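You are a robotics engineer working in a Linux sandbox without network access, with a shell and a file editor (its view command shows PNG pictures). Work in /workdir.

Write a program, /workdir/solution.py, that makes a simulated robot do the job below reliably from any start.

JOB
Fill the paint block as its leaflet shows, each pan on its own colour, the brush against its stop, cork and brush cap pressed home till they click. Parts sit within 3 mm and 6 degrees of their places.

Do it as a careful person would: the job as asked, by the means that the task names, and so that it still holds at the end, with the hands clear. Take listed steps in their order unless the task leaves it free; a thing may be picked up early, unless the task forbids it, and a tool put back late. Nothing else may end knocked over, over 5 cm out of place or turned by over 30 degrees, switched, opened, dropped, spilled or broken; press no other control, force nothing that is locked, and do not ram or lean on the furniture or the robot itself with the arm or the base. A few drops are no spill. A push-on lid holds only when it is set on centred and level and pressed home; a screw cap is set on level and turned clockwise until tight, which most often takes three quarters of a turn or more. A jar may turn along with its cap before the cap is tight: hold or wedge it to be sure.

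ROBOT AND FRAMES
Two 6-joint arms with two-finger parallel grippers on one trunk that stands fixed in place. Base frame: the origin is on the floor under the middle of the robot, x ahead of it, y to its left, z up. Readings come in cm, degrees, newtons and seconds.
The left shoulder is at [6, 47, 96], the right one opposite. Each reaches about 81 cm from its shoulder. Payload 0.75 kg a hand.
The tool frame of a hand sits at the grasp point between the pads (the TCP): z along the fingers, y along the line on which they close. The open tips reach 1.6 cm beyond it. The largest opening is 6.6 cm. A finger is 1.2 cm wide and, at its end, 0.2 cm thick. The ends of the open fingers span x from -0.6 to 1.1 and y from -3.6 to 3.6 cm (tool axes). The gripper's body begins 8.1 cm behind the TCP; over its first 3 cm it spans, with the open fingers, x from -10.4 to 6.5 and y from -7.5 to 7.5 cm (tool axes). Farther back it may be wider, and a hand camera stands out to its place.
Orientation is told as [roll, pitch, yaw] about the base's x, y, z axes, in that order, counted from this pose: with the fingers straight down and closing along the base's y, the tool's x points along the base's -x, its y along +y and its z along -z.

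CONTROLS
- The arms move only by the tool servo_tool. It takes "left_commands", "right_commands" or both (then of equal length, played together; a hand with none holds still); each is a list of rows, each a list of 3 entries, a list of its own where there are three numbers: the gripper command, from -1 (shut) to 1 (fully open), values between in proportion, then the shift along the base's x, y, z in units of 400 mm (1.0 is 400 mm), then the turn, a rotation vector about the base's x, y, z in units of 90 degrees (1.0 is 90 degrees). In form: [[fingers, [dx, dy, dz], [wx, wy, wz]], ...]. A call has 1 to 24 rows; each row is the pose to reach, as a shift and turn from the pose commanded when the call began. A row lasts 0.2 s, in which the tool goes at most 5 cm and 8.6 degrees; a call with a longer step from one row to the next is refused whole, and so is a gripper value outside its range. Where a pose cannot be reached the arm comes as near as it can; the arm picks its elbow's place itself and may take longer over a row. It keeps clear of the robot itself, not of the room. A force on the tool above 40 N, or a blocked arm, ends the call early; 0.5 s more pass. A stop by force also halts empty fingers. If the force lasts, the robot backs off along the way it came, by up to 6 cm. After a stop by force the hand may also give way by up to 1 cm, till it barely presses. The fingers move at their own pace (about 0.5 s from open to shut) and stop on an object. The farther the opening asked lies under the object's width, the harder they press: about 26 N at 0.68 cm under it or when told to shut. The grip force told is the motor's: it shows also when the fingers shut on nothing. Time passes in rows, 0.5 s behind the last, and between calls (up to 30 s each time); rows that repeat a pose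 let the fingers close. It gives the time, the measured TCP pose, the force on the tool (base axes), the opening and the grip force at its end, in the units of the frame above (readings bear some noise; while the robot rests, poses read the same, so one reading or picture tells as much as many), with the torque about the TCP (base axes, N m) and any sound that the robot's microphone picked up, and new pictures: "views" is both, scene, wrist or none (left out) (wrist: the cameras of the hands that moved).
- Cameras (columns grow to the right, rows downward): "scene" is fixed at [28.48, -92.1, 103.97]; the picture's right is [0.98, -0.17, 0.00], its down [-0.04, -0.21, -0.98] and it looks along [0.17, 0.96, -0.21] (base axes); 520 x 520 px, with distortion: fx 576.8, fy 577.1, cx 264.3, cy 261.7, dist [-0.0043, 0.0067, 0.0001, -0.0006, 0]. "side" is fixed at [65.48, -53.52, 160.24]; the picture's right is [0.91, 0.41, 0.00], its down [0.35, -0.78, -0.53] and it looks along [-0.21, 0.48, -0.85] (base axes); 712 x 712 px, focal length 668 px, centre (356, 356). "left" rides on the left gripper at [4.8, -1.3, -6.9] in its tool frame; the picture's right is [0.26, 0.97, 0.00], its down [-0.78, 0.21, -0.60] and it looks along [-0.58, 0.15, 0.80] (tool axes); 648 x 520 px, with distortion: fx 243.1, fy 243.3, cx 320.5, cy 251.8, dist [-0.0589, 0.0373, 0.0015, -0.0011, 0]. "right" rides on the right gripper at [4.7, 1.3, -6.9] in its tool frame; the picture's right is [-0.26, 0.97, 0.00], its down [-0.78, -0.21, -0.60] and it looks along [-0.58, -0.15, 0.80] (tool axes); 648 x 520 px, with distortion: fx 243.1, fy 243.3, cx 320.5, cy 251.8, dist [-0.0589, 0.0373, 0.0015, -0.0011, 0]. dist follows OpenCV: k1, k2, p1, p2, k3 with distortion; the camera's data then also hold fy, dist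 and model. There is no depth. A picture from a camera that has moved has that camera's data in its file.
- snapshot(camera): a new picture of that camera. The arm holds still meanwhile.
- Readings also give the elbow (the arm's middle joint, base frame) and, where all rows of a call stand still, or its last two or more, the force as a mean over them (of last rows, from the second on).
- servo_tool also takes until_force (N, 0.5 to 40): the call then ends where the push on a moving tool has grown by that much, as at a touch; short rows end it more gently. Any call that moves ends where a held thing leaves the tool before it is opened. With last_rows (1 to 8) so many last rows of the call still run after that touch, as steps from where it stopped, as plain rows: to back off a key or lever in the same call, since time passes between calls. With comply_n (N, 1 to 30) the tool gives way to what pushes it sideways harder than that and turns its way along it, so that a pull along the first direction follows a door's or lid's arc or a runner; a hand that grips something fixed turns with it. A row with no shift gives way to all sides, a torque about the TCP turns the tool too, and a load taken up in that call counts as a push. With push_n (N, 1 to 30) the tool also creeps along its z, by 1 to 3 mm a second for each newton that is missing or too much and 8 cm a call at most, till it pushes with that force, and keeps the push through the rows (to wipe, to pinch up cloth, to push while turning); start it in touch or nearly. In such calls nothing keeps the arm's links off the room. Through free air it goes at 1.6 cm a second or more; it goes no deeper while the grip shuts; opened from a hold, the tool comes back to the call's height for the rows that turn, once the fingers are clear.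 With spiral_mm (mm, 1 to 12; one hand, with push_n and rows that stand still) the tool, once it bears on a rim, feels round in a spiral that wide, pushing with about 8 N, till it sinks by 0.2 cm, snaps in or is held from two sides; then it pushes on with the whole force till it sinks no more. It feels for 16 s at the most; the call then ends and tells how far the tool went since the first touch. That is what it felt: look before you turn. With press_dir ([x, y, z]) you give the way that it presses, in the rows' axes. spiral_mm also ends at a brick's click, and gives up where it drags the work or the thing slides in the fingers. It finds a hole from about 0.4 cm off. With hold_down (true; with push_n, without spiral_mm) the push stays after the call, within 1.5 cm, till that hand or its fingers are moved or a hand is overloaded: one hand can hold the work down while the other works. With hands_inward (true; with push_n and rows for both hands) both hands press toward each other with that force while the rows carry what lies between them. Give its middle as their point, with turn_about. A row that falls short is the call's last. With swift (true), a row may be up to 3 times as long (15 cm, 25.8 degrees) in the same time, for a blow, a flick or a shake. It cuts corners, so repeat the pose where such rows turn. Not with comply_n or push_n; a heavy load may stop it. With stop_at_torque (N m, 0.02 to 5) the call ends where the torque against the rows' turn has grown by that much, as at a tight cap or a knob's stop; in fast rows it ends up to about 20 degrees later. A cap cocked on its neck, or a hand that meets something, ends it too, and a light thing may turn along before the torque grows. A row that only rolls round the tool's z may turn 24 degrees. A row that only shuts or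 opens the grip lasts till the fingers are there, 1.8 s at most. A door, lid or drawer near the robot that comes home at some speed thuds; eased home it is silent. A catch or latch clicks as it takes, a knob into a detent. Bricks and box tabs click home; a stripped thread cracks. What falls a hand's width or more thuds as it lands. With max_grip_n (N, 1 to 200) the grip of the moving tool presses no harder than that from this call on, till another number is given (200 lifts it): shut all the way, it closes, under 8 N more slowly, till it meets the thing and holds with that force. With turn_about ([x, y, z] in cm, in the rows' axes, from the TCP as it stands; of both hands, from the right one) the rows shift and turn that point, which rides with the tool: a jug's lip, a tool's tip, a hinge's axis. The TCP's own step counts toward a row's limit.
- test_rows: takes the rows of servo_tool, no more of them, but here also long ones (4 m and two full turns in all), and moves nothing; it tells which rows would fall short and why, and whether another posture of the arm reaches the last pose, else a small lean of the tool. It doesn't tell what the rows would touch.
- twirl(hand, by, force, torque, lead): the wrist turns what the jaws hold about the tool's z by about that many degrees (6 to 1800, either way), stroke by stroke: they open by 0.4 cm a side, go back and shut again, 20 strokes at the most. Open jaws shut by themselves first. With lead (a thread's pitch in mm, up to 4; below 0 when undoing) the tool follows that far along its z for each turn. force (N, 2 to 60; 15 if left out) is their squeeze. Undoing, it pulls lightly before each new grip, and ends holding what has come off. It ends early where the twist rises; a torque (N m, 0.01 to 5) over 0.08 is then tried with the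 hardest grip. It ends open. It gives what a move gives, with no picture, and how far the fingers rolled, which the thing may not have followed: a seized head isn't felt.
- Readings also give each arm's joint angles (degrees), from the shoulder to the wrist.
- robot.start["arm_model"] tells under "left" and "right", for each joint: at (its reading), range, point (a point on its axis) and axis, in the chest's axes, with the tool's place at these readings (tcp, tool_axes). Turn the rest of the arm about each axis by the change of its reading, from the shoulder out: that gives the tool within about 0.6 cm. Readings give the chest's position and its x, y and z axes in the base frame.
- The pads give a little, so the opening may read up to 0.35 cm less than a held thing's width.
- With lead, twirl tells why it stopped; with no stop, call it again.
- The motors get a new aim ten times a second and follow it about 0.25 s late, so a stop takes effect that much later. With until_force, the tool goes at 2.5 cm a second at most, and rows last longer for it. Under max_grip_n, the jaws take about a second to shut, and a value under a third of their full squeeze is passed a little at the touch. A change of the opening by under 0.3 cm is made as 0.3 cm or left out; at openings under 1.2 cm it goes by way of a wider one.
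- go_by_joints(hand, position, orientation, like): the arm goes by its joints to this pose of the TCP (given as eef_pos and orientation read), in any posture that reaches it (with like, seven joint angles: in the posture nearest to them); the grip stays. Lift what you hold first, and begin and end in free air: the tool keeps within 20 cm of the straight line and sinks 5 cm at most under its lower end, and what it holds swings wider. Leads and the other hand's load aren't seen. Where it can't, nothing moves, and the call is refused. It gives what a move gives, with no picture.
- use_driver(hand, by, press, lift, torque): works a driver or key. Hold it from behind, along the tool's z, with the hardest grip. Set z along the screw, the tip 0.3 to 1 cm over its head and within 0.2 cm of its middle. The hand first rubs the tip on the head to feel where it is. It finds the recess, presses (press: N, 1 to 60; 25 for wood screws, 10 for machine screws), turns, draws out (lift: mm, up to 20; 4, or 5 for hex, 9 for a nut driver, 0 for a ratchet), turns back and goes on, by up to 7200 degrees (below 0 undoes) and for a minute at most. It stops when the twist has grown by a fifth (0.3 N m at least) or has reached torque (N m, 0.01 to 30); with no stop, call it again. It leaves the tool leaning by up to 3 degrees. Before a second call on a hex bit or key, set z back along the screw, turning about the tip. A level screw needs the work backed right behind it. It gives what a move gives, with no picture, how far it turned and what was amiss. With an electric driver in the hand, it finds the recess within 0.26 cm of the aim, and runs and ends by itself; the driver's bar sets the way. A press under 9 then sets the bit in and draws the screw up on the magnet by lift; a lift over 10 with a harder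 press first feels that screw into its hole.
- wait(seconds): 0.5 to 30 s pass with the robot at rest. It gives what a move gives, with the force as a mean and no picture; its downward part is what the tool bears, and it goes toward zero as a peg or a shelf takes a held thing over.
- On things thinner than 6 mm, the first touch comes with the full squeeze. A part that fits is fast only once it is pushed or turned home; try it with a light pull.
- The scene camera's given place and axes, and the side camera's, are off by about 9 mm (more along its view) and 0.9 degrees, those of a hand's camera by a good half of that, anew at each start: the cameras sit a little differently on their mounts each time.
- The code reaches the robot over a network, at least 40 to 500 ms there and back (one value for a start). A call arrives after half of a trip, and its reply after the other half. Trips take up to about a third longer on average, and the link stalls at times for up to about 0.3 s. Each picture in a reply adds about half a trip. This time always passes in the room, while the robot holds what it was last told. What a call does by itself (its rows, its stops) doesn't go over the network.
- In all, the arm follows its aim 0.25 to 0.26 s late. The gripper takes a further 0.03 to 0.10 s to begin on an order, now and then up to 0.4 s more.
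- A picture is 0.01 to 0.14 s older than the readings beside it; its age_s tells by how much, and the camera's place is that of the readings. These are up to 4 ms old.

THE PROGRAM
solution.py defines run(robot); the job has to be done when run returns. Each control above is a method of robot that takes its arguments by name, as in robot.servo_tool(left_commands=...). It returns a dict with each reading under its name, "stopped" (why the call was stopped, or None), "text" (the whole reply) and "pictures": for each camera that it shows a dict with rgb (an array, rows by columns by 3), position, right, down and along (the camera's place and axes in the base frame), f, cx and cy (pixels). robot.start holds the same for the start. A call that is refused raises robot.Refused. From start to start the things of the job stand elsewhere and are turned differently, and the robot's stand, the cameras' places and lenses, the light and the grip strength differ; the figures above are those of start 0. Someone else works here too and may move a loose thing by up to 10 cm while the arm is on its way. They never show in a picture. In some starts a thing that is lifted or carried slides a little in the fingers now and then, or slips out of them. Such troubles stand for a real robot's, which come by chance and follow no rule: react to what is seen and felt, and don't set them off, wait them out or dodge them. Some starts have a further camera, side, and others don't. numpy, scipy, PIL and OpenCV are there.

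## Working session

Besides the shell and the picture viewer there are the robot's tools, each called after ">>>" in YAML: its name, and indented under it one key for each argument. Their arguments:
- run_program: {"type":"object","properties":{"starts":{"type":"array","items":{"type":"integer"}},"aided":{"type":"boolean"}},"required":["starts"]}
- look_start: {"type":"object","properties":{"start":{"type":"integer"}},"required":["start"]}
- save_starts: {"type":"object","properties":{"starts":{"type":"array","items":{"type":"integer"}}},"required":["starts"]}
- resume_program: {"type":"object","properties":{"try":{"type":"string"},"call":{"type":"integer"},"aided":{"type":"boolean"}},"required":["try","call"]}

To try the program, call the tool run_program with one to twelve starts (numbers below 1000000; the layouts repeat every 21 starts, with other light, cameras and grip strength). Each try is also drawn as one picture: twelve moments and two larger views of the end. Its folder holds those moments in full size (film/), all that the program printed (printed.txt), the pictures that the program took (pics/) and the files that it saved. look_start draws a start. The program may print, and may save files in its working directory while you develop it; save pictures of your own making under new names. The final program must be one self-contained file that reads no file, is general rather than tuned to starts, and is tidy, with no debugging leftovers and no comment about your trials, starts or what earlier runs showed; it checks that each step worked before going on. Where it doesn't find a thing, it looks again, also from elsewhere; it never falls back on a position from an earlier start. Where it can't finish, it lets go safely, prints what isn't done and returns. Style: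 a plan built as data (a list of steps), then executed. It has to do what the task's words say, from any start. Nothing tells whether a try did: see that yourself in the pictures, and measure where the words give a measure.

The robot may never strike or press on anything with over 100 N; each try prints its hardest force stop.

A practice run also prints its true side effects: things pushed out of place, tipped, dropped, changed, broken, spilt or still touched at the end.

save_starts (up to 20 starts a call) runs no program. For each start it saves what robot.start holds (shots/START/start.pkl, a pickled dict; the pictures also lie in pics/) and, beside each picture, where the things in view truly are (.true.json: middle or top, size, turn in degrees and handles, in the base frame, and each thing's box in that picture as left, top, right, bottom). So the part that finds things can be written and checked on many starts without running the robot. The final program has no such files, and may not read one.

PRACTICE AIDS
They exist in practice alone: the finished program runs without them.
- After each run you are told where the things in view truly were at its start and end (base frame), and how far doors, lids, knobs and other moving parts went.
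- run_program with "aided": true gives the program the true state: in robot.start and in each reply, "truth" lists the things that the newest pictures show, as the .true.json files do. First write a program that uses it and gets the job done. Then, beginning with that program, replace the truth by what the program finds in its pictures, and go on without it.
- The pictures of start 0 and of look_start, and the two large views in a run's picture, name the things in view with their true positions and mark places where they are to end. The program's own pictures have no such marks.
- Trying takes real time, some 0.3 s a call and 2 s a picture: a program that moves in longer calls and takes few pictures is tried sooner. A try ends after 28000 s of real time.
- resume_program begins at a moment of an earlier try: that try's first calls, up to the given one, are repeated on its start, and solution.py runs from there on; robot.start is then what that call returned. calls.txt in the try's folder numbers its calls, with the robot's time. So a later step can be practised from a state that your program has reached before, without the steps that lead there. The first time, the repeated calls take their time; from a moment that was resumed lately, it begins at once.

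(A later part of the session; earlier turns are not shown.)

```bash
cd /workdir && cat src/e_sight.py src/f_finding.py
```

```text
# ---------------------------------------------------------------- seeing with the hands' cameras

# How far an arm's errors usually go; the waist makes up for part of the forearm's roll.
ERROR_SPREAD = np.diag(np.r_[np.radians([0.45, 0.4, 0.4, 3.5, 1.6, 1.8]), [0.12] * 3, np.radians([0.3, 0.3, 0.5]),
                             [0.4, 0.4, 0.2], np.radians([0.4, 0.4, 0.1])])
ERROR_SPREAD[0, 3] = -0.3 * ERROR_SPREAD[3, 3]


def find_mount(arm, view):
    """Fits the place of the hand's camera to the fingers' outline."""
    expected, table = inv(arm.drawn_mount), finger_outline(arm.reading("grip_width"))
    start = best_of(view, swept(expected, np.eye(3), [1.5, 1.5, 2.2], [0.12, 0.12, 0.25]), table)
    fit = Fit(view, lambda eye: table, expected, spread_of(np.eye(3), [0.5, 0.5, 0.7], [0.3] * 3),
              [5, 3, 2, 2], start)
    return inv(fit.pose), fit.share


def hand_view(arm):
    """The picture that came with the arm's last reply, set at its true pose, with the fingers masked."""
    view = View(arm.reply["pictures"][arm.side])
    joints = arm.chain.solve(view.pose @ inv(arm.drawn_mount), arm.joints)
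    view.joints = arm.joints if joints is None else joints
    view.pose = arm.pose_at(view.joints) @ arm.mount
    for corners in finger_corners(arm.reading("grip_width")):
        back, near, far, edge = view.project(carry(inv(arm.mount), corners))
        polygon = np.array([near + unit(back - near) * 900, near, far, far + unit(edge - far) * 900])
        cv2.fillPoly(view.hidden, [np.rint(polygon).astype(np.int32)], 1)
    view.hidden = cv2.dilate(view.hidden, np.ones((7, 7), np.uint8))
    return view


class Survey:
    """A Kalman filter over both arms' errors and the block's place (x, y, yaw)."""

    def __init__(self, arms, place):
        self.arms, self.place = arms, np.array(place, float)
        self.covariance = block_diag(*[ERROR_SPREAD @ ERROR_SPREAD.T] * len(arms), np.diag([3, 3, 0.2]) ** 2)

    @property
    def block(self):
        return block_at(self.place)

    def loosen(self, cm):
        """The block may have been shifted by about this much."""
        self.covariance[-3:, -3:] += np.diag([cm, cm, cm / 8]) ** 2

    def update(self, arm, view, fit):
        first = 18 * self.arms.index(arm)
        used = np.r_[first:first + 18, -3:0]
        prior = np.concatenate([a.errors for a in self.arms] + [self.place])
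        noise = fit.covariance + np.diag([0.01] * 3 + [0.001] * 3) ** 2

        def miss(state):
            camera = arm.pose_at(view.joints, state[first:first + 18]) @ arm.mount
            return gap(fit.pose, inv(camera) @ block_at(state[-3:]))

        state = prior
        for _ in range(3):
            now, slopes = miss(state), np.zeros((6, len(state)))
            slopes[:, used] = np.array([(miss(state + 1e-4 * e) - now) / 1e-4 for e in np.eye(len(state))[used]]).T
            surprise = -now - slopes @ (prior - state)
            weight = inv(slopes @ self.covariance @ slopes.T + noise)
            gain = self.covariance @ slopes.T @ weight
            state = prior + gain @ surprise
        self.covariance = self.covariance - gain @ slopes @ self.covariance
        for each, errors in zip(self.arms, state[:-3].reshape(-1, 18)):
            each.errors = errors
        self.place = state[-3:]
        view.pose = arm.pose_at(view.joints) @ arm.mount
        return surprise @ weight @ surprise


def block_at(place):
    return flat(place[0], place[1], TABLE + BLOCK_HEIGHT, place[2])
# ---------------------------------------------------------------- finding things on the table

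BENCH_LOW, BENCH_HIGH = np.array([34.0, -62.0]), np.array([84.0, 48.0])


def spot_block(view):
    """The middle and the yaw (to a half turn) of the best block-sized patch of bare wood in a picture."""
    step = 0.5
    picture, seen = view.from_above(BENCH_LOW, BENCH_HIGH, TABLE + BLOCK_HEIGHT, step)
    warmth = (picture[..., 0] - picture[..., 2]) / (picture[..., 0] + picture[..., 2] + 1)
    wooden = (np.clip((warmth - 0.12) / 0.06, -1, 1) * seen).astype(np.float32)
    cells = np.stack(np.meshgrid(*[np.arange(-32, 33) * step] * 2, indexing="ij"), -1)
    best = []
    for yaw in np.radians(np.arange(0, 180, 6)):
        beyond = (abs(cells @ turn(UP * yaw)[:2, :2]) - BLOCK_HALF).max(-1)
        merit = cv2.filter2D(wooden, -1, 1.0 * (beyond < 0) - 0.7 * ((beyond > 0) & (beyond < 2.5)),
                             borderType=cv2.BORDER_CONSTANT)
        cell = np.unravel_index(merit.argmax(), merit.shape)
        best.append((merit[cell], *(BENCH_LOW + step * np.array(cell)), yaw))
    return np.array(max(best)[1:])


def fit_block(view, block, filled=(), mask=None, slack=1.0):
    """The block's outline fitted to a picture, looked for within `slack` cm of where it is thought to be."""
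    def outline(eye):
        return block_outline(eye, filled)

    expected = inv(view.pose) @ block
    table, rough = outline(inv(expected)[:3, 3]), slack > 1.5
    poses = np.vstack([swept(expected @ flat(0, 0, 0, yaw), expected[:3, :2], [slack] * 2, [slack / 7] * 2)
                       for yaw in np.radians([-8, -4, 0, 4, 8] if rough else [0])])
    start = best_of(view, poses, table, mask, 2.5 if rough else 1.5)
    return Fit(view, outline, start, spread_of(np.eye(3), [2] * 3, [5] * 3),
               [12, 10, 8, 6, 4, 3, 2, 2] if rough else [5, 4, 3, 2, 2], mask=mask)


def search_block(views, filled=()):
    """The picture and the fit that show the block best, or None."""
    found = []
    for view in views:
        place = spot_block(view)
        for quarter in range(4):
            fit = fit_block(view, block_at(place + (0, 0, quarter * np.pi / 2)), filled, slack=2.0)
            if fit.share > 0.85 and fit.count > 180 and tilt(view.pose @ fit.pose) < 0.25:
                found.append((fit.count * fit.share ** 3, view, fit))
    return max(found, key=lambda entry: entry[0])[1:] if found else None


def place_of(pose):
    return np.array([pose[0, 3], pose[1, 3], heading(pose[:3, 0])])


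def cloth_colour(view):
    """The cloth's colour in a picture, which tells its exposure and cast; None if too little shows."""
    picture, seen = view.from_above(BENCH_LOW, BENCH_HIGH, TABLE, 0.5)
    colours = picture[seen] + 1
    hues = np.log(colours[:, :2] / colours[:, 2:]) - np.log(CLOTH[:2] / CLOTH[2])
    like = (abs(hues) < (0.19, 0.1)).all(1) & (colours[:, 2] > 80)
    for _ in range(3):
        if like.sum() < 40:
            return None
        like = norm(hues - np.median(hues[like], axis=0), axis=1) < 0.05
    return np.median(colours[like], axis=0)


def colour_gap(seen, name, cloth):
    """How far colours lie from one of the kit's, in usual amounts, allowing for light and shade."""
    shades = np.geomspace(DARKEST.get(name, 0.8), 1.15, 8)[:, None]
    expected = np.log(np.minimum(shades * COLOURS[name] * cloth / CLOTH, 255) + 20).astype(np.float32)
    seen = np.log(np.asarray(seen, np.float32) + 20)
    squares = (seen ** 2).sum(-1)[..., None] - 2 * seen @ expected.T + (expected ** 2).sum(1)
    return np.sqrt(np.maximum(squares.min(-1), 0)) / 0.12


def read_colours(view):
    """Gives a picture its cloth's colour and a mask of the bare cloth; tells whether it shows enough of that."""
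    view.cloth = cloth_colour(view)
    if view.cloth is not None:
        view.bare = (colour_gap(view.smooth, "cloth", view.cloth) < 0.75).astype(np.uint8)
    return view.cloth is not None


def spot_part(view, name, height, count=3):
    """Poses on the table at which a patch has the part's colour and shape, the best first."""
    step, (radius, length) = 0.25, SIZES[name]
    low = np.maximum(BENCH_LOW, view.pose[:2, 3] - 30)
    high = np.minimum(BENCH_HIGH, view.pose[:2, 3] + 34)
    picture, seen = view.from_above(low, high, height + (0 if name in RODS else length), step)
    like = (np.exp(-colour_gap(picture, name, view.cloth) ** 2 / 2) * seen).astype(np.float32)
    cells = np.stack(np.meshgrid(*[np.arange(-26, 27) * step] * 2, indexing="ij"), -1)
    yaws = np.radians(np.arange(0, 180, 10)) if name in RODS else [0.0]
    merits = []
    for yaw in yaws:
        if name in RODS:
            beyond = (abs(cells @ turn(UP * yaw)[:2, :2]) - (min(length / 2, 4.5), radius)).max(-1)
        else:
            beyond = norm(cells, axis=-1) - radius + 0.15
        inside, around = beyond < 0, (beyond > 0.5) & (beyond < 1.3)
        merits.append(cv2.filter2D(like, -1, inside / inside.sum() - around / around.sum(),
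                                   borderType=cv2.BORDER_CONSTANT))
    merits, poses = np.array(merits), []
    for _ in range(count):
        k, i, j = np.unravel_index(merits.argmax(), merits.shape)
        if merits[k, i, j] > 0.15:
            pose = flat(low[0] + step * i, low[1] + step * j, height, yaws[k])
            poses += [pose @ flat(0, 0, 0, end) @ flat(1.8, 0, 0) for end in (0, np.pi)] if name == "brush" else [pose]
        merits[:, max(i - 12, 0):i + 13, max(j - 12, 0):j + 13] = 0
    return poses


def fit_part(view, name, pose, shifts, turns, sweep, axes=None, outline=None):
    """A part fitted near `pose`. It may shift and turn along and about `axes` (its own if left out)."""
    outline = outline or (lambda eye: part_outline(name, eye))
    view = view.tints() if name == "cap" else view
    expected = inv(view.pose) @ pose
    axes = expected[:3, :3] if axes is None else view.pose[:3, :3].T @ axes
    yaws = np.radians([-6, -3, 0, 3, 6]) if name in RODS and turns[2] > 3 else [0]
    steps = np.maximum(np.array(sweep) / 9, 0.1)
    poses = np.vstack([swept(expected @ flat(0, 0, 0, yaw), axes, sweep, steps) for yaw in yaws])
    start = best_of(view, poses, outline(inv(expected)[:3, 3]))
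    fit = Fit(view, outline, expected, spread_of(axes, shifts, turns), [4, 3, 2, 2], start)
    fit.world = view.pose @ fit.pose
    return fit


def strip(start, end):
    """Points along a rod."""
    return np.array([[x, y, 0] for x in np.linspace(start, end, 8) for y in (-0.15, 0, 0.15)])


def patches(name):
    """Points of a part that show one colour, by the colour's name."""
    radius, height = SIZES[name]
    if name == "brush":
        return {"brush": strip(-5.3, 2.3), "ferrule": strip(3.2, 3.8), "bristles": strip(4.6, 5.3)}
    if name == "cap":
        return {"cap": strip(-1.5, 1.5)}
    radii = [radius - 0.15] * 2 if name == "dish" else [0.35 * radius, 0.65 * radius]
    return {name: np.vstack([ring(12) * r for r in radii]) + height * UP}


def colour_at(view, points):
    pixels = view.pixels(points)
    shown = view.clear(pixels)
    return np.median(sample(view.rgb, pixels)[shown], axis=0) if shown.mean() > 0.3 else None


def colour_merit(view, name, pose):
    """How well the picture shows the part's colours at this pose, from 0 to 1."""
    gaps = []
    for patch, points in patches(name).items():
        colour = colour_at(view, carry(pose, points))
        gaps.append(2.0 if colour is None else colour_gap(colour, patch, view.cloth) * LENIENCE.get(patch, 1.0))
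    return float(np.exp(-np.sum(np.square(gaps)) / 5))


def body_points(name, margin=0.0):
    """Points that span a part, in its own frame."""
    radius, length = SIZES[name]
    if name in RODS:
        hoop = (radius + margin) * ring(8)[:, [2, 0, 1]]
        return np.vstack([hoop + x * AHEAD for x in np.linspace(-length / 2 - margin, length / 2 + margin, int(length))])
    return np.vstack([(radius + margin) * ring(12) + z * UP for z in (0, length + margin)])


def bare_around(view, name, pose):
    """The share of bare cloth in a band round a part's image."""
    inner, outer = [view.cover([carry(inv(view.pose) @ pose, body_points(name, margin))], 0) for margin in (0.3, 0.9)]
    band = (outer > inner) & (view.hidden == 0)
    return view.bare[band].mean() if band.any() else 0.0


def fit_lying(view, name, pose, sweep):
    """A part fitted as it stands or lies, with a merit from 0 to 1."""
    fit = fit_part(view, name, pose, [1, 1, 0.2], [0.01, 1, 6] if name in RODS else [1, 1, 0.01], [sweep, sweep, 0])
    fit.merit = fit.share * min(1.0, fit.shown / 0.85) * colour_merit(view, name, fit.world)
    if fit.merit > 0.1:
        fit.merit *= min(1.0, 0.2 + bare_around(view, name, fit.world) / (0.3 if name == "brush" else 0.85))
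    return fit


def shows(view, name, pose):
    """Whether a picture should show a part at this pose, whole and near enough."""
    points = carry(pose, np.vstack(list(patches(name).values())))
    return view.clear(view.pixels(points)).all() and norm(pose[:3, 3] - view.pose[:3, 3]) < 40


def find_parts(views, names, vacant):
    """Poses of the named parts that these pictures show, at places which `vacant` allows."""
    sites, poses, merits = [], {}, {}
    for name in names:
        height, sweep = TABLE + LYING.get(name, 0.0), {"pot": 2.0, "dish": 1.2, "brush": 1.2}.get(name, 0.7)
        fits = [fit_lying(view, name, pose, sweep) for view in views
                for pose in spot_part(view, name, height) if vacant(pose[:3, 3])]
        for fit in sorted(fits, key=lambda fit: -fit.merit)[:10]:
            site = next((k for k, point in enumerate(sites) if norm(point - fit.world[:2, 3]) < 2), len(sites))
            if fit.merit < 0.25 or (name, site) in poses or not vacant(fit.world[:3, 3]):
                continue
            sites[site:site + 1] = [fit.world[:2, 3]]
            others = [fit_lying(view, name, fit.world, 1.0).merit for view in views if shows(view, name, fit.world)]
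            best = sorted(others + [fit.merit], reverse=True)[:4]
            poses[name, site], merits[name, site] = fit.world, np.sum(best) / (len(best) + 0.5)
    table = np.array([[merits.get((name, site), 0.0) for site in range(len(sites) + 1)] for name in names])
    find_parts.table=(table,poses)
    return {names[i]: poses[names[i], site] for i, site in zip(*linear_sum_assignment(-table)) if table[i, site] > 0.25}
```

```bash
cd /workdir && cat xcommon.py x1.py x4.py x5.py x6.py x7.py lib.py sv.py t9.py build.py
```

```text
import pickle
np.set_printoptions(precision=2,suppress=True,linewidth=200)
def dg(x): return np.r_[x[:3],np.degrees(x[3:])]
def tpose(arm,p,tilt,yaw=None,roll=0):
    az=heading(np.array(p)-arm.chain.shoulder) if yaw is None else np.radians(yaw)
    return frame(turn(UP*az)@turn([0,-np.radians(tilt),0])@FINGERS_DOWN,p)
def need(arm,p,yaw=None,D=59.0):
    for t in range(70):
        U=tpose(arm,p,t,yaw)
        if arm.stretch(U)<D:
            q=arm.joints_for(U)
            if q is not None and q[1]<np.radians(66.5):return t
    return 99
def goj(arm,T,**kw):
    q=arm.joints_for(T);n=int(np.ceil(np.degrees(abs(q-arm.joints).max())/4))+1
    return arm.follow([arm.joints+(q-arm.joints)*k/n for k in range(1,n+1)],**kw)
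def see_block(S,arm,wide=False,filled=(),mask=None,v=None):
    v=v or hand_view(arm);e=inv(v.pose)@S.block;s0=e
    ol=lambda eye:block_outline(eye,filled)
    if wide:
        c=np.array([frame(turn(np.radians([a,b,c])))@e for a in np.arange(-8,8.1,1) for b in np.arange(-8,8.1,1) for c in (-6,-3,0,3,6)])
        s0=best_of(v,c,ol(inv(e)[:3,3]),blur=2.5,mask=mask)
    else:
        s0=best_of(v,swept(e,e[:3,:2],[1.2,1.2],[.15,.15]),ol(inv(e)[:3,3]),mask=mask)
    f=Fit(v,ol,s0,spread_of(np.eye(3),[2]*3,[5]*3),[10,8,6,4,3,2,2] if wide else [5,4,3,2,2],mask=mask)
    chi=S.update(arm,v,f) if f.share>.6 else -1
    print(arm.side,'block',round(f.share,2),f.count,'chi',round(chi,1),S.place[:2],np.degrees(S.place[2]).round(2))
    return v,f
def truth(r): return {t['name']:t for t in r.get('truth',[])}
def notes(r): return [l for l in r['text'].split('\n') if not l.startswith(('t:','left_','right_','chest','right joints','left joints','truth'))],r['stopped']
def setup(robot):
    T=truth(robot.start);b=T['paint block']
    arms=[Arm(robot,s) for s in('left','right')]
    S=Survey(arms,[*b['centre'][:2],np.radians(b['yaw'])])
    for arm,sg in zip(arms,(1,-1)):
        for k,(dx,dy,z,t) in enumerate([(-10,6,92,10),(-12,12,86,30),(-8,2,85,0),(-14,-2,88,20)]):
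            p=[S.place[0]+dx,S.place[1]+sg*dy,z]
            goj(arm,tpose(arm,p,max(t,need(arm,p))),views='wrist',rest=2)
            if k==0:
                arm.mount,sh=find_mount(arm,View(arm.reply['pictures'][arm.side]));print('mount',sh,dg(gap(arm.drawn_mount,arm.mount)))
            see_block(S,arm,wide=k<2)
        print(dg(np.r_[0,0,0,arm.errors[:6]])[3:],dg(arm.errors[6:12]),dg(arm.errors[12:]))
        goj(arm,tpose(arm,[36,sg*32,92],10))
    return T,arms,S
def settle(arm,G,n=4,tol=.03,quiet=False):
    for i in range(n):
        e=gap(arm.pose,G)
        if not quiet:print('   err',dg(e))
        if norm(e[:2])<tol and abs(e[2])<2*tol:break
        arm.move(G)
    return gap(arm.pose,G)
TIP=np.array([.25,0,1.6])
def tipat(arm,p,t,yaw=None): return tpose(arm,p,t,yaw)@frame(origin=-TIP)
def tip(arm): return carry(arm.pose,TIP)
KEEP=[]
def keep(arm,tag):
    v=hand_view(arm);KEEP.append((tag,arm.side,arm.reply['pictures'],v.pose,arm.pose_at(v.joints),arm.mount,arm.reading('grip_width'),truth(arm.reply)));return v
def lift(arm,h,**kw): return arm.move(shifted(arm.pose,UP*h),1.5,**kw)
def over(arm,G,h,**kw):
    z=max(arm.pose[2,3],84)
    if arm.pose[2,3]<83: lift(arm,z-arm.pose[2,3])
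    goj(arm,shifted(G,UP*max(h+1,83.5-G[2,3])))
    arm.move(shifted(G,UP*h),1,**kw)
def see_round(v,name,P,spread,sweep=None,sunk=0):
    C=inv(v.pose);e=C@P;ol=lambda eye:round_outline(name,eye,sunk);sp=np.kron(np.eye(2),C[:3,:3])@spread
    s0=best_of(v,swept(e,C[:3,:3]@sweep[0],sweep[1],[.1]*len(sweep[1])),ol(inv(e)[:3,3])) if sweep else None
    f=Fit(v,ol,e,sp,[5,3,2,2],s0);return v.pose@f.pose,f
def tilt_of(P): return np.degrees(angle_between(P[:3,2],UP))
def run(robot):
    T,(L,R),S=setup(robot)
    rng=np.random.default_rng(0)
    p=np.array([50,10,81.]);t=need(L,p)+4
    goj(L,tpose(L,p+[0,0,3],t))
    for k in range(8):
        G=tpose(L,p+rng.uniform(-.4,.4,3)+[0,0,1-k*.3],t);print('target',k)
        print('  final',dg(settle(L,G,5)),np.degrees(L.sag))
    B=S.block
    a,b=carry(B,[[*WELLS['black'][:2],0],[*WELLS['purple'][:2],0]])
    yaw=np.degrees(heading(b-a))-90;p=(a+b)/2;t=need(L,p,yaw)+1;print(yaw,t)
    G=tpose(L,p,t,yaw);G=G@frame(origin=(-.25,0,-1.6))
    L.width=6.2
    goj(L,shifted(G,UP*3),views='wrist');see_block(S,L)
    a,b=carry(S.block,[[*WELLS['black'][:2],0],[*WELLS['purple'][:2],0]]);p=(a+b)/2
    G=tpose(L,p,t,yaw)@frame(origin=(-.25,0,-1.6))
    L.move(shifted(G,UP*1),1);settle(L,shifted(G,UP*.6),3,.05)
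    L.move(shifted(G,-UP*.3),.5);print(dg(gap(L.pose,shifted(G,-UP*.3))),L.reading('contact_force'))
    print('grip',L.grip(0,views='both'),notes(L.reply),L.reading('contact_force'))
    P=L.pose
    for k in range(1,5):
        U=shifted(P,np.array([-2.5*k,0,0]));ok=L.move(U,.7)
        print(ok,dg(gap(L.pose,U)),L.reading('contact_force'),L.reading('grip_width'),notes(L.reply))
    U=nudged(U,np.array([0,0,0,0,0,.2]));L.move(U,.7,views='both');print(dg(gap(L.pose,U)),L.reading('contact_force'),L.reading('torque'),truth(L.reply).get('paint block'))
    L.grip(5.5);L.move(shifted(L.pose,UP*6),views='both');print(truth(L.reply).get('paint block'))
    # commanded pose after a touch
    p=np.array([46,20,79.]);goj(L,tpose(L,p+[0,0,6],10));L.grip(0)
    for uf in (3,6,12):
        L.move(tpose(L,p,10));settle(L,tpose(L,p,10),2,.05,True)
        a0=L.chain.pose(L.aim)
        ok=L.move(tpose(L,p-[0,0,6],10),.5,until_force=uf)
        print('touch',uf,ok,notes(L.reply),'tip',carry(L.pose,[.25,0,1.6]),L.reading('contact_force'))
        q=L.joints.copy();a1=L.chain.pose(L.aim)
        L.follow([L.joints]);print('  still',carry(L.pose,[.25,0,1.6]),L.reading('contact_force'),L.reading('mean force'))
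        sag=L.sag.copy();U=tpose(L,p,10);L.move(U,1);print('  back',dg(gap(L.pose,U)),np.degrees(sag),np.degrees(L.sag))
    L.move(shifted(L.pose,UP*10))
def run(robot):
    T,(L,R),S=setup(robot);rng=np.random.default_rng(0);I=np.eye(3)
    import io,contextlib
    def quiet(f,*a,**k):
        with contextlib.redirect_stdout(io.StringIO()):return f(*a,**k)
    for arm,name,full,wells,n,rad0,H,gh,modes in((L,'green','green paint pan',['green','pink','brown','purple'],21,1.4,1.6,.95,['C6','C9','B']),(R,'dish','white mixing dish',['dish'],6,2.4,1.8,1.,['C4','C6']),(R,'pot','teal water pot',['pot'],6,2.,4.2,2.,['C4','C6'])):
      P=flat(*T[full]['centre'][:2],74)
      for trial in range(n):
        well=wells[trial%len(wells)];mode=modes[trial%len(modes)];th=float(mode[1:] or 0)
        W=carry(S.block,[*WELLS[well][:2],0]);t=max(need(arm,W+[0,0,.5])+th+3,need(arm,P[:3,3]+[0,0,1.2])+2)
        arm.width=min(6.6,2*rad0+1.6)
        G=tipat(arm,P[:3,3]+UP*gh,t)
        if trial==0:
            over(arm,G,H+1.5,views='wrist');v=hand_view(arm);P,f=see_round(v,name,P,spread_of(I,[1,1,.05],[.5,.5,.01]),(I[:,:2],[1,1]));G=tipat(arm,P[:3,3]+UP*gh,t)
        else: arm.move(shifted(G,UP*(H+.5)))
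        arm.move(shifted(G,UP*(H-gh+.3)),.6);arm.move(G,.4)
        w=arm.grip(0)
        if w<2:print('missed');break
        held=inv(arm.pose)@frame(origin=P[:3,3]);held[1,3]=0
        def goal(lean=0):
            p=carry(S.block,[*WELLS[well][:2],0]);Rr=tpose(arm,p,t)[:3,:3]
            Rr=swing(Rr@held[:3,2],UP)@Rr
            Rr=turn(Rr[:,1]*np.radians(lean))@Rr
            return frame(Rr,p-Rr@held[:3,3])
        lift(arm,2.2 if trial else 4.5)
        if not trial:arm.move(shifted(goal(th),UP*3))
        arm.move(shifted(goal(th),UP*1.3),1,views='wrist');v=hand_view(arm);S.loosen(.3)
        pts=carry(inv(arm.mount)@held,np.vstack([ring(16)*(rad0+.2)+UP*z for z in(0,H+.2)]))
        quiet(see_block,S,arm,mask=v.cover([pts]),v=v,filled=[] if name!='pot' else ['dish']);tool=arm.pose_at(v.joints)
        Q,f=see_round(v,name,tool@held,spread_of(tool[:3,:3],[.3,.06,.15],[1.5,8,1.5]),(tool[:3,[0,2]],[.4,.4]))
        log=f"{trial} {mode} {well} t{t} inhand {f.share:.2f} tilt {truth(arm.reply)[full]['tilt']}/{tilt_of(Q):.1f}";held=inv(tool)@Q
        G=goal();rad=unit(np.r_[W[:2]-arm.chain.shoulder[:2],0]);tan=np.cross(UP,rad)
        def st(tag):
            nonlocal log
            p=np.array([rad,tan,UP])@((arm.pose@held)[:3,3]-carry(S.block,[*WELLS[well][:2],0]));log+=f" | {tag} {p} {arm.reading('contact_force')[2]}";return p
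        def path(poses):
            out=[arm.joints]
            for U in poses:out.append(arm.joints_for(U,out[-1]))
            return out[1:]
        if mode[0]=='C':
            G8=goal(th);low=rad0*np.sin(np.radians(th));arm.move(shifted(G8,UP*(.3+low)-rad*.3),.3);st('pre')
            arm.follow(path([shifted(G8,UP*z+rad*x) for x,z in zip(np.interp(range(9),[0,3,8],[-.3,-.28,.12]),np.interp(range(9),[0,3,8],[.2+low,-.05,-.45]))]));p=st('slide')
            arm.move(shifted(G,-UP*.65),.3);p=st('level')
        else:
            arm.move(shifted(G,UP*.35),.3);p=st('pre')
            arm.move(shifted(G,-UP*.15),.25);p=st('down')
            base=arm.aim.copy();base[1]+=np.radians(.3);aims=[]
            for i in range(22):
                a=base.copy();env=min(1,(22-i)/4);a[4]+=np.radians(1.1)*env*(-1)**(i//1);a[0]+=np.radians(.45)*np.sin(2*np.pi*i/22)-p[1]/60;aims.append(a)
            aims.append(base);o=arm.chain.pose(arm.aim)
            arm.note(robot.servo_tool(**{arm.side+'_commands':[[-1,list(s[:3]/40),list(s[3:]/(np.pi/2))] for s in [gap(o,arm.chain.pose(a)) for a in aims]]}));arm.aim=base;p=st('wiggle')
        arm.grip(min(6.6,2*rad0+1.3));lift(arm,H+1,views='wrist')
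        for k in range(3):
            v=hand_view(arm);S.loosen(.3)
            P=flat(*W[:2],74.9);pts=carry(inv(v.pose)@P,np.vstack([ring(16)*(rad0+.5)+UP*z for z in(0,H+.4)]))
            quiet(see_block,S,arm,mask=v.cover([pts]),v=v,filled=[] if name!='pot' else ['dish']);P=flat(*carry(S.block,[*WELLS[well][:2],0])[:2],74.9)
            P,f=see_round(v,name,P,spread_of(I,[.3,.3,.3],[10,10,.01]),(I,[.8,.8,.8]),1);tr=truth(arm.reply)[full]
            log+=f"\n     => {tr['centre'][2]} {tr['tilt']} seen {f.share:.2f} {carry(inv(S.block),P[:3,3])-[*WELLS[well][:2],0]} {tilt_of(P):.1f}"
            if tr['tilt']<3:break
            high=-unit(P[:3,2]*[1,1,0]);arm.grip(0)
            top=carry(P,UP*H)+high*(rad0*.5 if name=='green' else rad0-.15);U=tipat(arm,top,t)
            arm.move(shifted(U,UP*.8));arm.move(shifted(U,-UP*.6-high*.4),.2);arm.width=2*rad0+1.3;lift(arm,2.5,views='wrist')
        print(log)
      lift(arm,5)
      if arm is L:goj(L,tpose(L,[36,32,92],10))
KP=np.array([43,265,227,10.4,37.1,10.4])*100
def jac(arm):
    links=arm.chain.links(arm.joints);p=carry(links[-1]@arm.chain.tool,TIP)
    axes=np.einsum("nij,nj->ni",links[:-1,:3,:3],arm.chain.axes);pts=np.einsum("nij,nj->ni",links[:-1,:3,:3],arm.chain.points)+links[:-1,:3,3]
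    return np.cross(axes,p-pts)
def shove(robot,forces,n=6,**kw):
    cmd={}
    for arm,F in forces:
        goal=arm.joints+arm.sag+jac(arm)@F/KP;o=arm.chain.pose(arm.aim)
        aims=[arm.aim+(goal-arm.aim)*min(1,k/n) for k in range(1,n+3)]
        cmd[arm.side+'_commands']=[[arm.width/OPEN*2-1,list(s[:3]/40),list(s[3:]/(np.pi/2))] for s in [gap(o,arm.chain.pose(a)) for a in aims]];arm.aim=goal
    r=robot.servo_tool(**cmd,**kw)
    for arm,F in forces:
        arm.note(r)
        if r['stopped']:arm.aim=arm.joints+arm.sag
    return r
def see_rod(v,ol,P,shifts,turns,sweep=None):
    e=inv(v.pose)@P
    s0=best_of(v,swept(e,e[:3,:2],sweep,[.1,.1]),ol(inv(e)[:3,3])) if sweep else None
    f=Fit(v,ol,e,spread_of(e[:3,:3],shifts,turns),[5,3,2,2],s0);return v.pose@f.pose,f
def run(robot):
    T,(L,R),S=setup(robot);I=np.eye(3);arm=R
    def rel(r,name):
        tr=truth(r);b=tr.get('paint block');t=tr.get(name)
        if not b or not t:return None
        B=flat(*b['centre'][:2],75.6,np.radians(b['yaw']));return carry(inv(B),t['centre']),t['tilt'],t['yaw']-b['yaw'],b['centre'][:2],b['yaw']
    def path(poses):
        out=[arm.joints]
        for U in poses:out.append(arm.joints_for(U,out[-1]))
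        return out[1:]
    W=lambda:carry(S.block,[*WELLS['pot'][:2],0])
    seat=None
    for name,full,H,gh,th in(('pot','teal water pot',4.2,1.1,5),('cork','cork stopper',2.2,1.35,5)):
        P=flat(*T[full]['centre'][:2],74);t=max(need(arm,W()+[0,0,4.5])+th+3,need(arm,P[:3,3]+[0,0,1.2])+2);arm.width=5.8
        over(arm,tipat(arm,P[:3,3]+UP*gh,t),H+2,views='wrist');v=keep(arm,name+' hover');P,f=see_round(v,name,P,spread_of(I,[1,1,.2],[.5,.5,.01]),(I[:,:2],[1.2,1.2]));print(name,t,f.share,P[:3,3])
        G=tipat(arm,P[:3,3]+UP*gh,t);arm.move(shifted(G,UP*(H-gh+.3)),.6);arm.move(G,.4);print(arm.grip(0))
        held=inv(arm.pose)@frame(origin=P[:3,3]);held[1,3]=0
        def goal(lean=0):
            p=W() if name=='pot' else carry(seat,UP*4.2);Rr=tpose(arm,p,t)[:3,:3]
            Rr=swing(Rr@held[:3,2],UP)@Rr;Rr=turn(Rr[:,1]*np.radians(lean))@Rr
            return frame(Rr,p-Rr@held[:3,3])
        lift(arm,5 if name=='pot' else 7.5)
        arm.move(shifted(goal(th),UP*3));arm.move(shifted(goal(th),UP*1.3),1,views='wrist');v=keep(arm,name+' over');S.loosen(.3)
        pts=carry(inv(arm.mount)@held,np.vstack([ring(16)*2.2+UP*z for z in(0,H+.2)]))
        see_block(S,arm,mask=v.cover([pts]),v=v,filled=[] if name=='pot' else ['pot']);tool=arm.pose_at(v.joints)
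        Q,f=see_round(v,name,tool@held,spread_of(tool[:3,:3],[.3,.06,.15],[1.5,8,1.5]),(tool[:3,[0,2]],[.4,.4]));print('inhand',f.share,dg(gap(held,inv(tool)@Q)));held=inv(tool)@Q
        if name=='cork':seat=flat(*W()[:2],74.9)
        G=goal();G8=goal(th);rad=unit(np.r_[W()[:2]-arm.chain.shoulder[:2],0]);tan=np.cross(UP,rad);o=carry(G,held[:3,3])
        def st(tag):print('  ',tag,np.array([rad,tan,UP])@((arm.pose@held)[:3,3]-o),arm.reading('contact_force'),notes(arm.reply))
        if name=='pot':
            low=2*np.sin(np.radians(th));arm.move(shifted(G8,UP*(.3+low)-rad*.3),.3);st('pre')
            arm.follow(path([shifted(G8,UP*z+rad*x) for x,z in zip(np.interp(range(9),[0,3,8],[-.3,-.28,.12]),np.interp(range(9),[0,3,8],[.2+low,-.05,-.45]))]));st('slide')
            arm.move(shifted(G,-UP*.65-rad*.1),.3);st('level')
        else:
            arm.move(shifted(G8,UP*.4-rad*.1),.3);st('pre');arm.move(shifted(G8,-UP*.6),.2);st('down');arm.move(shifted(G,-UP*1.),.2,views='both');st('level');keep(arm,'cork in');print(rel(arm.reply,full))
        arm.grip(5.3);lift(arm,H+1,views='both');v=keep(arm,name+' placed');print(rel(arm.reply,full))
        seat=flat(*W()[:2],74.9)
        P,f=see_round(v,name,seat if name=='pot' else shifted(seat,UP*3.5),spread_of(I,[.3,.3,.4],[10,10,.01]),(I,[.8,.8,.8]),1);print('seen',f.share,P[:3,3]-seat[:3,3],tilt_of(P))
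    top=carry(P,UP*2.2);arm.grip(0);U=tipat(arm,top,need(arm,top+UP*2)+2);arm.move(shifted(U,UP*.8));arm.move(shifted(U,-UP*.1),.25)
    for F in(5,10,15,20,25,30):
        r=shove(robot,[(arm,-UP*F)]);print('press',F,tip(arm)-top,arm.reading('contact_force'),notes(r))
        if 'click' in r['text']:break
    shove(robot,[(arm,UP*0)]);arm.width=5.3;lift(arm,3,views='both');v=keep(arm,'cork pressed');print(rel(arm.reply,'cork stopper'))
    P,f=see_round(v,'cork',shifted(seat,UP*3.3),spread_of(I,[.3,.3,.4],[10,10,.01]),(I,[.8,.8,.8]),1);print('seen',f.share,P[:3,3]-seat[:3,3],tilt_of(P))
    # brush
    b=T['pocket brush'];P=flat(*b['centre'][:2],75.25,np.radians(b['yaw']-90));arm.width=3
    def rodgrasp(P,x,sign,dz): return tipat(arm,carry(P,[x,0,0])+UP*dz,0,np.degrees(heading(sign*P[:3,0])))
    over(arm,rodgrasp(P,-.6,-1,-.3),3.5,views='wrist');v=keep(arm,'brush hover');P,f=see_rod(v,brush_outline,P,[1,1,.2],[.01,2,5],[1.2,1.2]);print('brush',f.share,P[:3,3])
    G=rodgrasp(P,-.6,-1,-.3);arm.move(shifted(G,UP*1.2),.6);arm.move(G,.4);print(dg(gap(G,arm.pose)),arm.grip(0));held=inv(arm.pose)@P;held[1,3]=0
    lift(arm,5);seat=lambda x=0,z=0:S.block@flat(-.3+x,-6.7,.65+z)
    goj(arm,seat(.6,4.5)@inv(held));arm.move(seat(.6,1.8)@inv(held),1,views='wrist');v=keep(arm,'brush over');S.loosen(.3)
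    see_block(S,arm,v=v,filled=['pot'],mask=v.cover([carry(inv(arm.mount)@held,box_corners([-6.4,-.7,-.7],[6.4,.7,.7]))]));tool=arm.pose_at(v.joints)
    Q,f=see_rod(v,brush_outline,tool@held,[.4,.06,.2],[.01,4,1.5],[.5,.1]);print('inhand',f.share,dg(gap(held,inv(tool)@Q)));held=inv(tool)@Q
    def st(tag):print('  ',tag,carry(inv(S.block)@arm.pose@held,[[-6.3,0,0],[6.3,0,0]] if name=='brush' else [[-2.1,0,0],[2.1,0,0]]).ravel(),arm.reading('contact_force'),notes(arm.reply))
    name='brush';arm.move(seat(.6,.8)@inv(held),.3);st('pre');arm.move(seat(.6,-.1)@inv(held),.3);st('down');arm.move(seat(-.3,-.1)@inv(held),.25);st('stop')
    arm.grip(2.2);lift(arm,4,views='both');v=keep(arm,'brush placed');print(rel(arm.reply,'pocket brush'));S.loosen(.3)
    see_block(S,arm,v=v,filled=['pot']);Q,f=see_rod(v,brush_outline,seat(),[.4,.3,.2],[.01,2,2],[.8,.4]);brush=inv(S.block)@Q;print('seen',f.share,carry(brush,[[-6.3,0,0],[6.3,0,0]]).ravel())
    # cap
    c=T['brass brush cap'];P=flat(*c['centre'][:2],74.65,np.radians(c['yaw']));arm.width=2.8
    over(arm,rodgrasp(P,1.45,1,-.3),3.5,views='wrist');v=keep(arm,'cap hover');P,f=see_rod(v,cap_outline,P,[1,1,.2],[.01,1,5],[1.2,1.2]);print('cap',f.share,P[:3,3],np.degrees(arm.joints))
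    G=rodgrasp(P,1.45,1,-.3);arm.move(shifted(G,UP*1.2),.6);arm.move(G,.4);print(dg(gap(G,arm.pose)),arm.grip(0));held=inv(arm.pose)@P;held[1,3]=0
    lift(arm,5.5);y0=carry(brush,[6.3,0,0])[1];seat=lambda x,z,y=y0:S.block@flat(x+2.1,y,.65+z)
    goj(arm,seat(7,4)@inv(held));arm.move(seat(7,1.5)@inv(held),1,views='wrist');v=keep(arm,'cap over');S.loosen(.3)
    see_block(S,arm,v=v,filled=['pot'],mask=v.cover([carry(inv(arm.mount)@held,box_corners([-2.2,-.7,-.7],[2.2,.7,.7]))]));tool=arm.pose_at(v.joints)
    Q,f=see_rod(v,cap_outline,tool@held,[.4,.06,.2],[.01,4,1.5],[.5,.1]);print('inhand',f.share,dg(gap(held,inv(tool)@Q)));held=inv(tool)@Q;name='cap'
    p=carry(S.block,[-8.4,-6.7,0]);L.width=0;U=tipat(L,p,max(10,need(L,p+UP*3)));goj(L,shifted(U,UP*5));L.move(shifted(U,UP*.8),1);L.move(U,.25);shove(robot,[(L,-UP*15)]);print('hold',carry(inv(S.block),tip(L)),L.reading('contact_force'))
    for tag,x,z,y in(('pre',7,.05,y0),('in',5.45,.05,y0),('up',5.3,.55,y0),('on',4.2,.55,y0),('down',4.,0,-6.7),('fwd',3.,0,-6.7)):
        arm.move(seat(x,z,y)@inv(held),.25,views='both');st(tag);keep(arm,'cap '+tag);print('      ',rel(arm.reply,'brass brush cap'),rel(arm.reply,'pocket brush')[:3])
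    d=-S.block[:3,0]
    for F in(3,6,9,12,15,18):
        r=shove(robot,[(arm,d*F-UP*1),(L,-UP*15-d*F)]);st(F);print('      L',carry(inv(S.block),tip(L)),L.reading('contact_force'))
        if 'click' in r['text']:break
    shove(robot,[(arm,d*0),(L,-UP*15)]);arm.grip(2.6);lift(arm,4);shove(robot,[(L,UP*0)]);lift(L,8);goj(L,tpose(L,[36,32,92],10));lift(arm,1,views='both');keep(arm,'cap done');print(rel(arm.reply,'brass brush cap'),rel(arm.reply,'pocket brush'))
    pickle.dump(KEEP,open('keep.pkl','wb'))
KP=np.array([43,265,227,10.4,37.1,10.4])*100
def jac(arm):
    links=arm.chain.links(arm.joints);p=carry(links[-1]@arm.chain.tool,TIP)
    axes=np.einsum("nij,nj->ni",links[:-1,:3,:3],arm.chain.axes);pts=np.einsum("nij,nj->ni",links[:-1,:3,:3],arm.chain.points)+links[:-1,:3,3]
    return np.cross(axes,p-pts)
def shove(robot,forces,n=6,**kw):
    cmd={}
    for arm,F in forces:
        goal=arm.joints+arm.sag+jac(arm)@F/KP;o=arm.chain.pose(arm.aim)
        aims=[arm.aim+(goal-arm.aim)*min(1,k/n) for k in range(1,n+3)]
        cmd[arm.side+'_commands']=[[arm.width/OPEN*2-1,list(s[:3]/40),list(s[3:]/(np.pi/2))] for s in [gap(o,arm.chain.pose(a)) for a in aims]];arm.aim=goal
    r=robot.servo_tool(**cmd,**kw)
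    for arm,F in forces:
        arm.note(r)
        if r['stopped']:arm.aim=arm.joints+arm.sag
    return r
def see_rod(v,ol,P,shifts,turns,sweep=None):
    e=inv(v.pose)@P
    s0=best_of(v,swept(e,e[:3,:2],sweep,[.1,.1]),ol(inv(e)[:3,3])) if sweep else None
    f=Fit(v,ol,e,spread_of(e[:3,:3],shifts,turns),[5,3,2,2],s0);return v.pose@f.pose,f
def run(robot):
    T,(L,R),S=setup(robot);I=np.eye(3);arm=R
    def rel(r,name):
        tr=truth(r);b=tr.get('paint block');t=tr.get(name)
        if not b or not t:return None
        B=flat(*b['centre'][:2],75.6,np.radians(b['yaw']));return carry(inv(B),t['centre']),t['tilt'],t['yaw']-b['yaw'],b['centre'][:2],b['yaw']
    def path(poses):
        out=[arm.joints]
        for U in poses:out.append(arm.joints_for(U,out[-1]))
        return out[1:]
    W=lambda:carry(S.block,[*WELLS['pot'][:2],0])
    seat=None
    # brush
    b=T['pocket brush'];P=flat(*b['centre'][:2],75.25,np.radians(b['yaw']-90));arm.width=3
    def rodgrasp(P,x,sign,dz): return tipat(arm,carry(P,[x,0,0])+UP*dz,15 if sign<0 else 0,np.degrees(heading(sign*P[:3,0])))
    over(arm,rodgrasp(P,-.6,-1,-.3),3.5,views='wrist');v=keep(arm,'brush hover');P,f=see_rod(v,brush_outline,P,[1,1,.2],[.01,2,5],[1.2,1.2]);print('brush',f.share,P[:3,3])
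    G=rodgrasp(P,-.6,-1,-.3);arm.move(shifted(G,UP*1.2),.6);arm.move(G,.4);print(dg(gap(G,arm.pose)),arm.grip(0));held=inv(arm.pose)@P;held[1,3]=0
    lift(arm,5);seat=lambda x=0,z=0:S.block@flat(-.3+x,-6.7,.65+z)
    goj(arm,seat(.6,4.5)@inv(held));arm.move(seat(.6,1.8)@inv(held),1,views='wrist');v=keep(arm,'brush over');S.loosen(.3)
    see_block(S,arm,v=v,filled=[],mask=v.cover([carry(inv(arm.mount)@held,box_corners([-6.4,-.7,-.7],[6.4,.7,.7]))]));tool=arm.pose_at(v.joints)
    Q,f=see_rod(v,brush_outline,tool@held,[.4,.06,.2],[.01,4,1.5],[.5,.1]);print('inhand',f.share,dg(gap(held,inv(tool)@Q)));held=inv(tool)@Q
    def st(tag):print('  ',tag,carry(inv(S.block)@arm.pose@held,[[-6.3,0,0],[6.3,0,0]] if name=='brush' else [[-2.1,0,0],[2.1,0,0]]).ravel(),arm.reading('contact_force'),notes(arm.reply))
    name='brush';arm.move(seat(.6,.8)@inv(held),.3);st('pre');arm.move(seat(.6,-.1)@inv(held),.3);st('down');arm.move(seat(-.3,-.1)@inv(held),.25);st('stop')
    arm.grip(2.2);lift(arm,4,views='both');v=keep(arm,'brush placed');print(rel(arm.reply,'pocket brush'));S.loosen(.3)
    see_block(S,arm,v=v,filled=[]);Q,f=see_rod(v,brush_outline,seat(),[.4,.3,.2],[.01,2,2],[.8,.4]);brush=inv(S.block)@Q;print('seen',f.share,carry(brush,[[-6.3,0,0],[6.3,0,0]]).ravel())
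    # cap
    c=T['brass brush cap'];P=flat(*c['centre'][:2],74.65,np.radians(c['yaw']));arm.width=2.8
    over(arm,rodgrasp(P,1.45,1,-.3),3.5,views='wrist');v=keep(arm,'cap hover');P,f=see_rod(v,cap_outline,P,[1,1,.2],[.01,1,5],[1.2,1.2]);print('cap',f.share,P[:3,3],np.degrees(arm.joints))
    G=rodgrasp(P,1.45,1,-.3);arm.move(shifted(G,UP*1.2),.6);arm.move(G,.4);print(dg(gap(G,arm.pose)),arm.grip(0));held=inv(arm.pose)@P;held[1,3]=0
    lift(arm,5.5);y0=carry(brush,[6.3,0,0])[1];seat=lambda x,z,y=y0:S.block@flat(x+2.1,y,.65+z)
    goj(arm,seat(7,4)@inv(held));arm.move(seat(7,1.5)@inv(held),1,views='wrist');v=keep(arm,'cap over');S.loosen(.3)
    see_block(S,arm,v=v,filled=[],mask=v.cover([carry(inv(arm.mount)@held,box_corners([-2.2,-.7,-.7],[2.2,.7,.7]))]));tool=arm.pose_at(v.joints)
    Q,f=see_rod(v,cap_outline,tool@held,[.4,.06,.2],[.01,4,1.5],[.5,.1]);print('inhand',f.share,dg(gap(held,inv(tool)@Q)));held=inv(tool)@Q;name='cap'
    p=carry(S.block,[-8.4,-6.7,0]);L.width=0;U=tipat(L,p,max(10,need(L,p+UP*3)));goj(L,shifted(U,UP*5));L.move(shifted(U,UP*.8),1);L.move(U,.25);shove(robot,[(L,-UP*15)]);print('hold',carry(inv(S.block),tip(L)),L.reading('contact_force'))
    for tag,x,z,y in(('pre',7,.05,y0),('in',5.45,.05,y0),('up',5.3,.55,y0),('on',4.2,.55,y0),('down',4.,0,-6.7),('fwd',3.,0,-6.7)):
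        arm.move(seat(x,z,y)@inv(held),.25,views='both');st(tag);keep(arm,'cap '+tag);print('      ',rel(arm.reply,'brass brush cap'),rel(arm.reply,'pocket brush')[:3])
    d=-S.block[:3,0]
    for F in(3,6,9,12,15,18):
        r=shove(robot,[(arm,d*F-UP*1),(L,-UP*15-d*F)]);st(F);print('      L',carry(inv(S.block),tip(L)),L.reading('contact_force'))
        if 'click' in r['text']:break
    shove(robot,[(arm,d*0),(L,-UP*15)]);arm.grip(2.6);lift(arm,4);shove(robot,[(L,UP*0)]);lift(L,8);goj(L,tpose(L,[36,32,92],10));lift(arm,1,views='both');keep(arm,'cap done');print(rel(arm.reply,'brass brush cap'),rel(arm.reply,'pocket brush'))
    pickle.dump(KEEP,open('keep.pkl','wb'))
def run(robot):
    T=truth(robot.start);b=T['paint block'];c=b['centre']
    arms=[Arm(robot,s) for s in('left','right')];LOG=[]
    def shot(arm,tag,U):
        goj(arm,U,views='wrist',rest=2);r={k:v for k,v in arm.reply.items() if k!='text'};LOG.append((tag,arm.side,r));T.update(truth(arm.reply))
    goj(arms[1],tpose(arms[1],[30,-36,94],10))
    for arm,sg,ys in zip(arms,(1,-1),((28,6),(-36,-10))):
        for x,y,t in((39,ys[0],10),(50,ys[0],30),(49,ys[1],30),(39,ys[1],10)):
            p=[x,y,90];shot(arm,'survey',tpose(arm,p,max(t,need(arm,p,0)),0))
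        for k,(dx,dy,z,t) in enumerate([(-10,6,92,10),(-12,12,86,30),(-8,2,85,0),(-14,-2,88,20)]):
            p=[c[0]+dx,c[1]+sg*dy,z];shot(arm,'calib',tpose(arm,p,max(t,need(arm,p))))
        goj(arm,tpose(arm,[30,sg*36,94],10))
    pickle.dump((robot.start,LOG,T),open('log.pkl','wb'))
import glob,pickle,json,time,sys
for _f in sorted(glob.glob('/workdir/src/*.py')):
    exec(compile(open(_f).read(),_f,'exec'))
from mont import mont
np.set_printoptions(precision=2,suppress=True,linewidth=200)
def dg(x): return np.r_[x[:3],np.degrees(x[3:])]
def truth_of(i): return {t['name']:t for f in glob.glob(f'/workdir/shots/{i}/pics/*.true.json') for t in json.load(open(f))['things']}
def overlay(view,items,scale=1,crop=None):
    im=np.clip(view.rgb,0,255).astype(np.uint8)[:,:,::-1]
    x0,y0,x1,y1=crop or (0,0,im.shape[1],im.shape[0])
    x0=max(0,int(x0));y0=max(0,int(y0))
    im=cv2.resize(im[y0:int(y1),x0:int(x1)],None,fx=scale,fy=scale,interpolation=cv2.INTER_CUBIC)
    for pose,table,col in items:
        px=view.project(carry(pose,table[:,:3]))
        for u in px[view.clear(px)]: cv2.circle(im,tuple(np.round((u-[x0,y0]+.5)*scale-.5).astype(int)),1,col,-1)
    return im
from lib import *
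class Fake:
    def __init__(s,start):s.start=start
def load(i,run='015'):
    start,LOG,T=pickle.load(open(f'runs/{run}_start{i}/log.pkl','rb'));r=Fake(start)
    return {s:Arm(r,s) for s in('left','right')},LOG,T
STARTS=[11,14,18,7,8,10,13,26,22,24,36]
if __name__=='__main__':
    A,LOG,T=load(7)
    mont([r['pictures'][s]['rgb'][:,:,::-1].copy() for t,s,r in LOG if t=='survey'],4,'my/g1.png',.6)
def calibrated(i):
    A,LOG,T=load(i);views=[]
    for t,s,r in LOG:
        a=A[s];a.note(r)
        if a.mount is a.drawn_mount:a.mount,_=find_mount(a,View(r['pictures'][s]))
        v=hand_view(a);v.arm=a;v.tag=t;views.append(v)
    v,f=search_block([v for v in views if v.tag=='survey']);S=Survey(list(A.values()),place_of(v.pose@f.pose))
    for v in views:
        v.pose=v.arm.pose_at(v.joints)@v.arm.mount
        f=fit_block(v,S.block,slack=2.)
        if f.share<.85:
            p=spot_block(v);p[2]=S.place[2]
            if norm(p-S.place)<8:f=fit_block(v,block_at(p),slack=2.)
        if f.share>.85 and f.count>150:S.update(v.arm,v,f)
    for v in views:v.pose=v.arm.pose_at(v.joints)@v.arm.mount
    return A,S,views,T
NAMES={**{c:c+' paint pan' for c in PAINT},'dish':'white mixing dish','pot':'teal water pot','cork':'cork stopper','brush':'pocket brush','cap':'brass brush cap'}
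def cached(i):
    import os
    f=f'my/cal{i}.pkl'
    if not os.path.exists(f):
        A,S,views,T=calibrated(i)
        pickle.dump((S.place,[(dict(rgb=v.rgb.astype(np.uint8),f=v.focal[0],fy=v.focal[1],cx=v.centre[0],cy=v.centre[1],dist=v.dist,right=v.pose[:3,0],down=v.pose[:3,1],along=v.pose[:3,2],position=v.pose[:3,3]),v.hidden,v.tag) for v in views],T),open(f,'wb'))
    place,vs,T=pickle.load(open(f,'rb'));views=[]
    for d,h,t in vs:v=View(d);v.hidden=h;v.tag=t;views.append(v)
    return place,views,T
from sv import *
ims=[]
for i in STARTS[:9]:
    place,views,T=cached(i);vs=[v for v in views if read_colours(v)]
    x,y=np.meshgrid(np.arange(BENCH_LOW[0],BENCH_HIGH[0],.5),np.arange(BENCH_LOW[1],BENCH_HIGH[1],.5),indexing='ij');P=np.stack([x,y,x*0+74],-1)
    bare=x*0;seen=x*0;white=x*0
    for v in vs:
        px=v.pixels(P);ok=v.clear(px)&(norm(P-v.pose[:3,3],axis=-1)<48);seen+=ok;bare+=ok*(sample(v.bare.astype(np.float32),px)>.9)
        white+=ok*(colour_gap(sample(v.smooth,px),'dish',v.cloth)<1.2)
    im=np.zeros(x.shape+(3,),np.uint8);im[...,2]=(white/np.maximum(seen,1)*255);im[bare>0]=(160,100,0);im[(bare>=2)]=(255,200,100);im[seen==0]=(0,90,0)
    ims.append(cv2.resize(im[::-1,::-1],None,fx=2.3,fy=2.3,interpolation=cv2.INTER_NEAREST))
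mont(ims,3,'my/g1.png')
import sys,glob
parts=[open(f).read().rstrip('\n') for f in sorted(glob.glob('/workdir/src/*.py'))]
if len(sys.argv)>1:
    parts+= [open(f).read() for f in sys.argv[1:]]
open('/workdir/solution.py','w').write('\n\n\n'.join(parts).rstrip('\n')+'\n')
```

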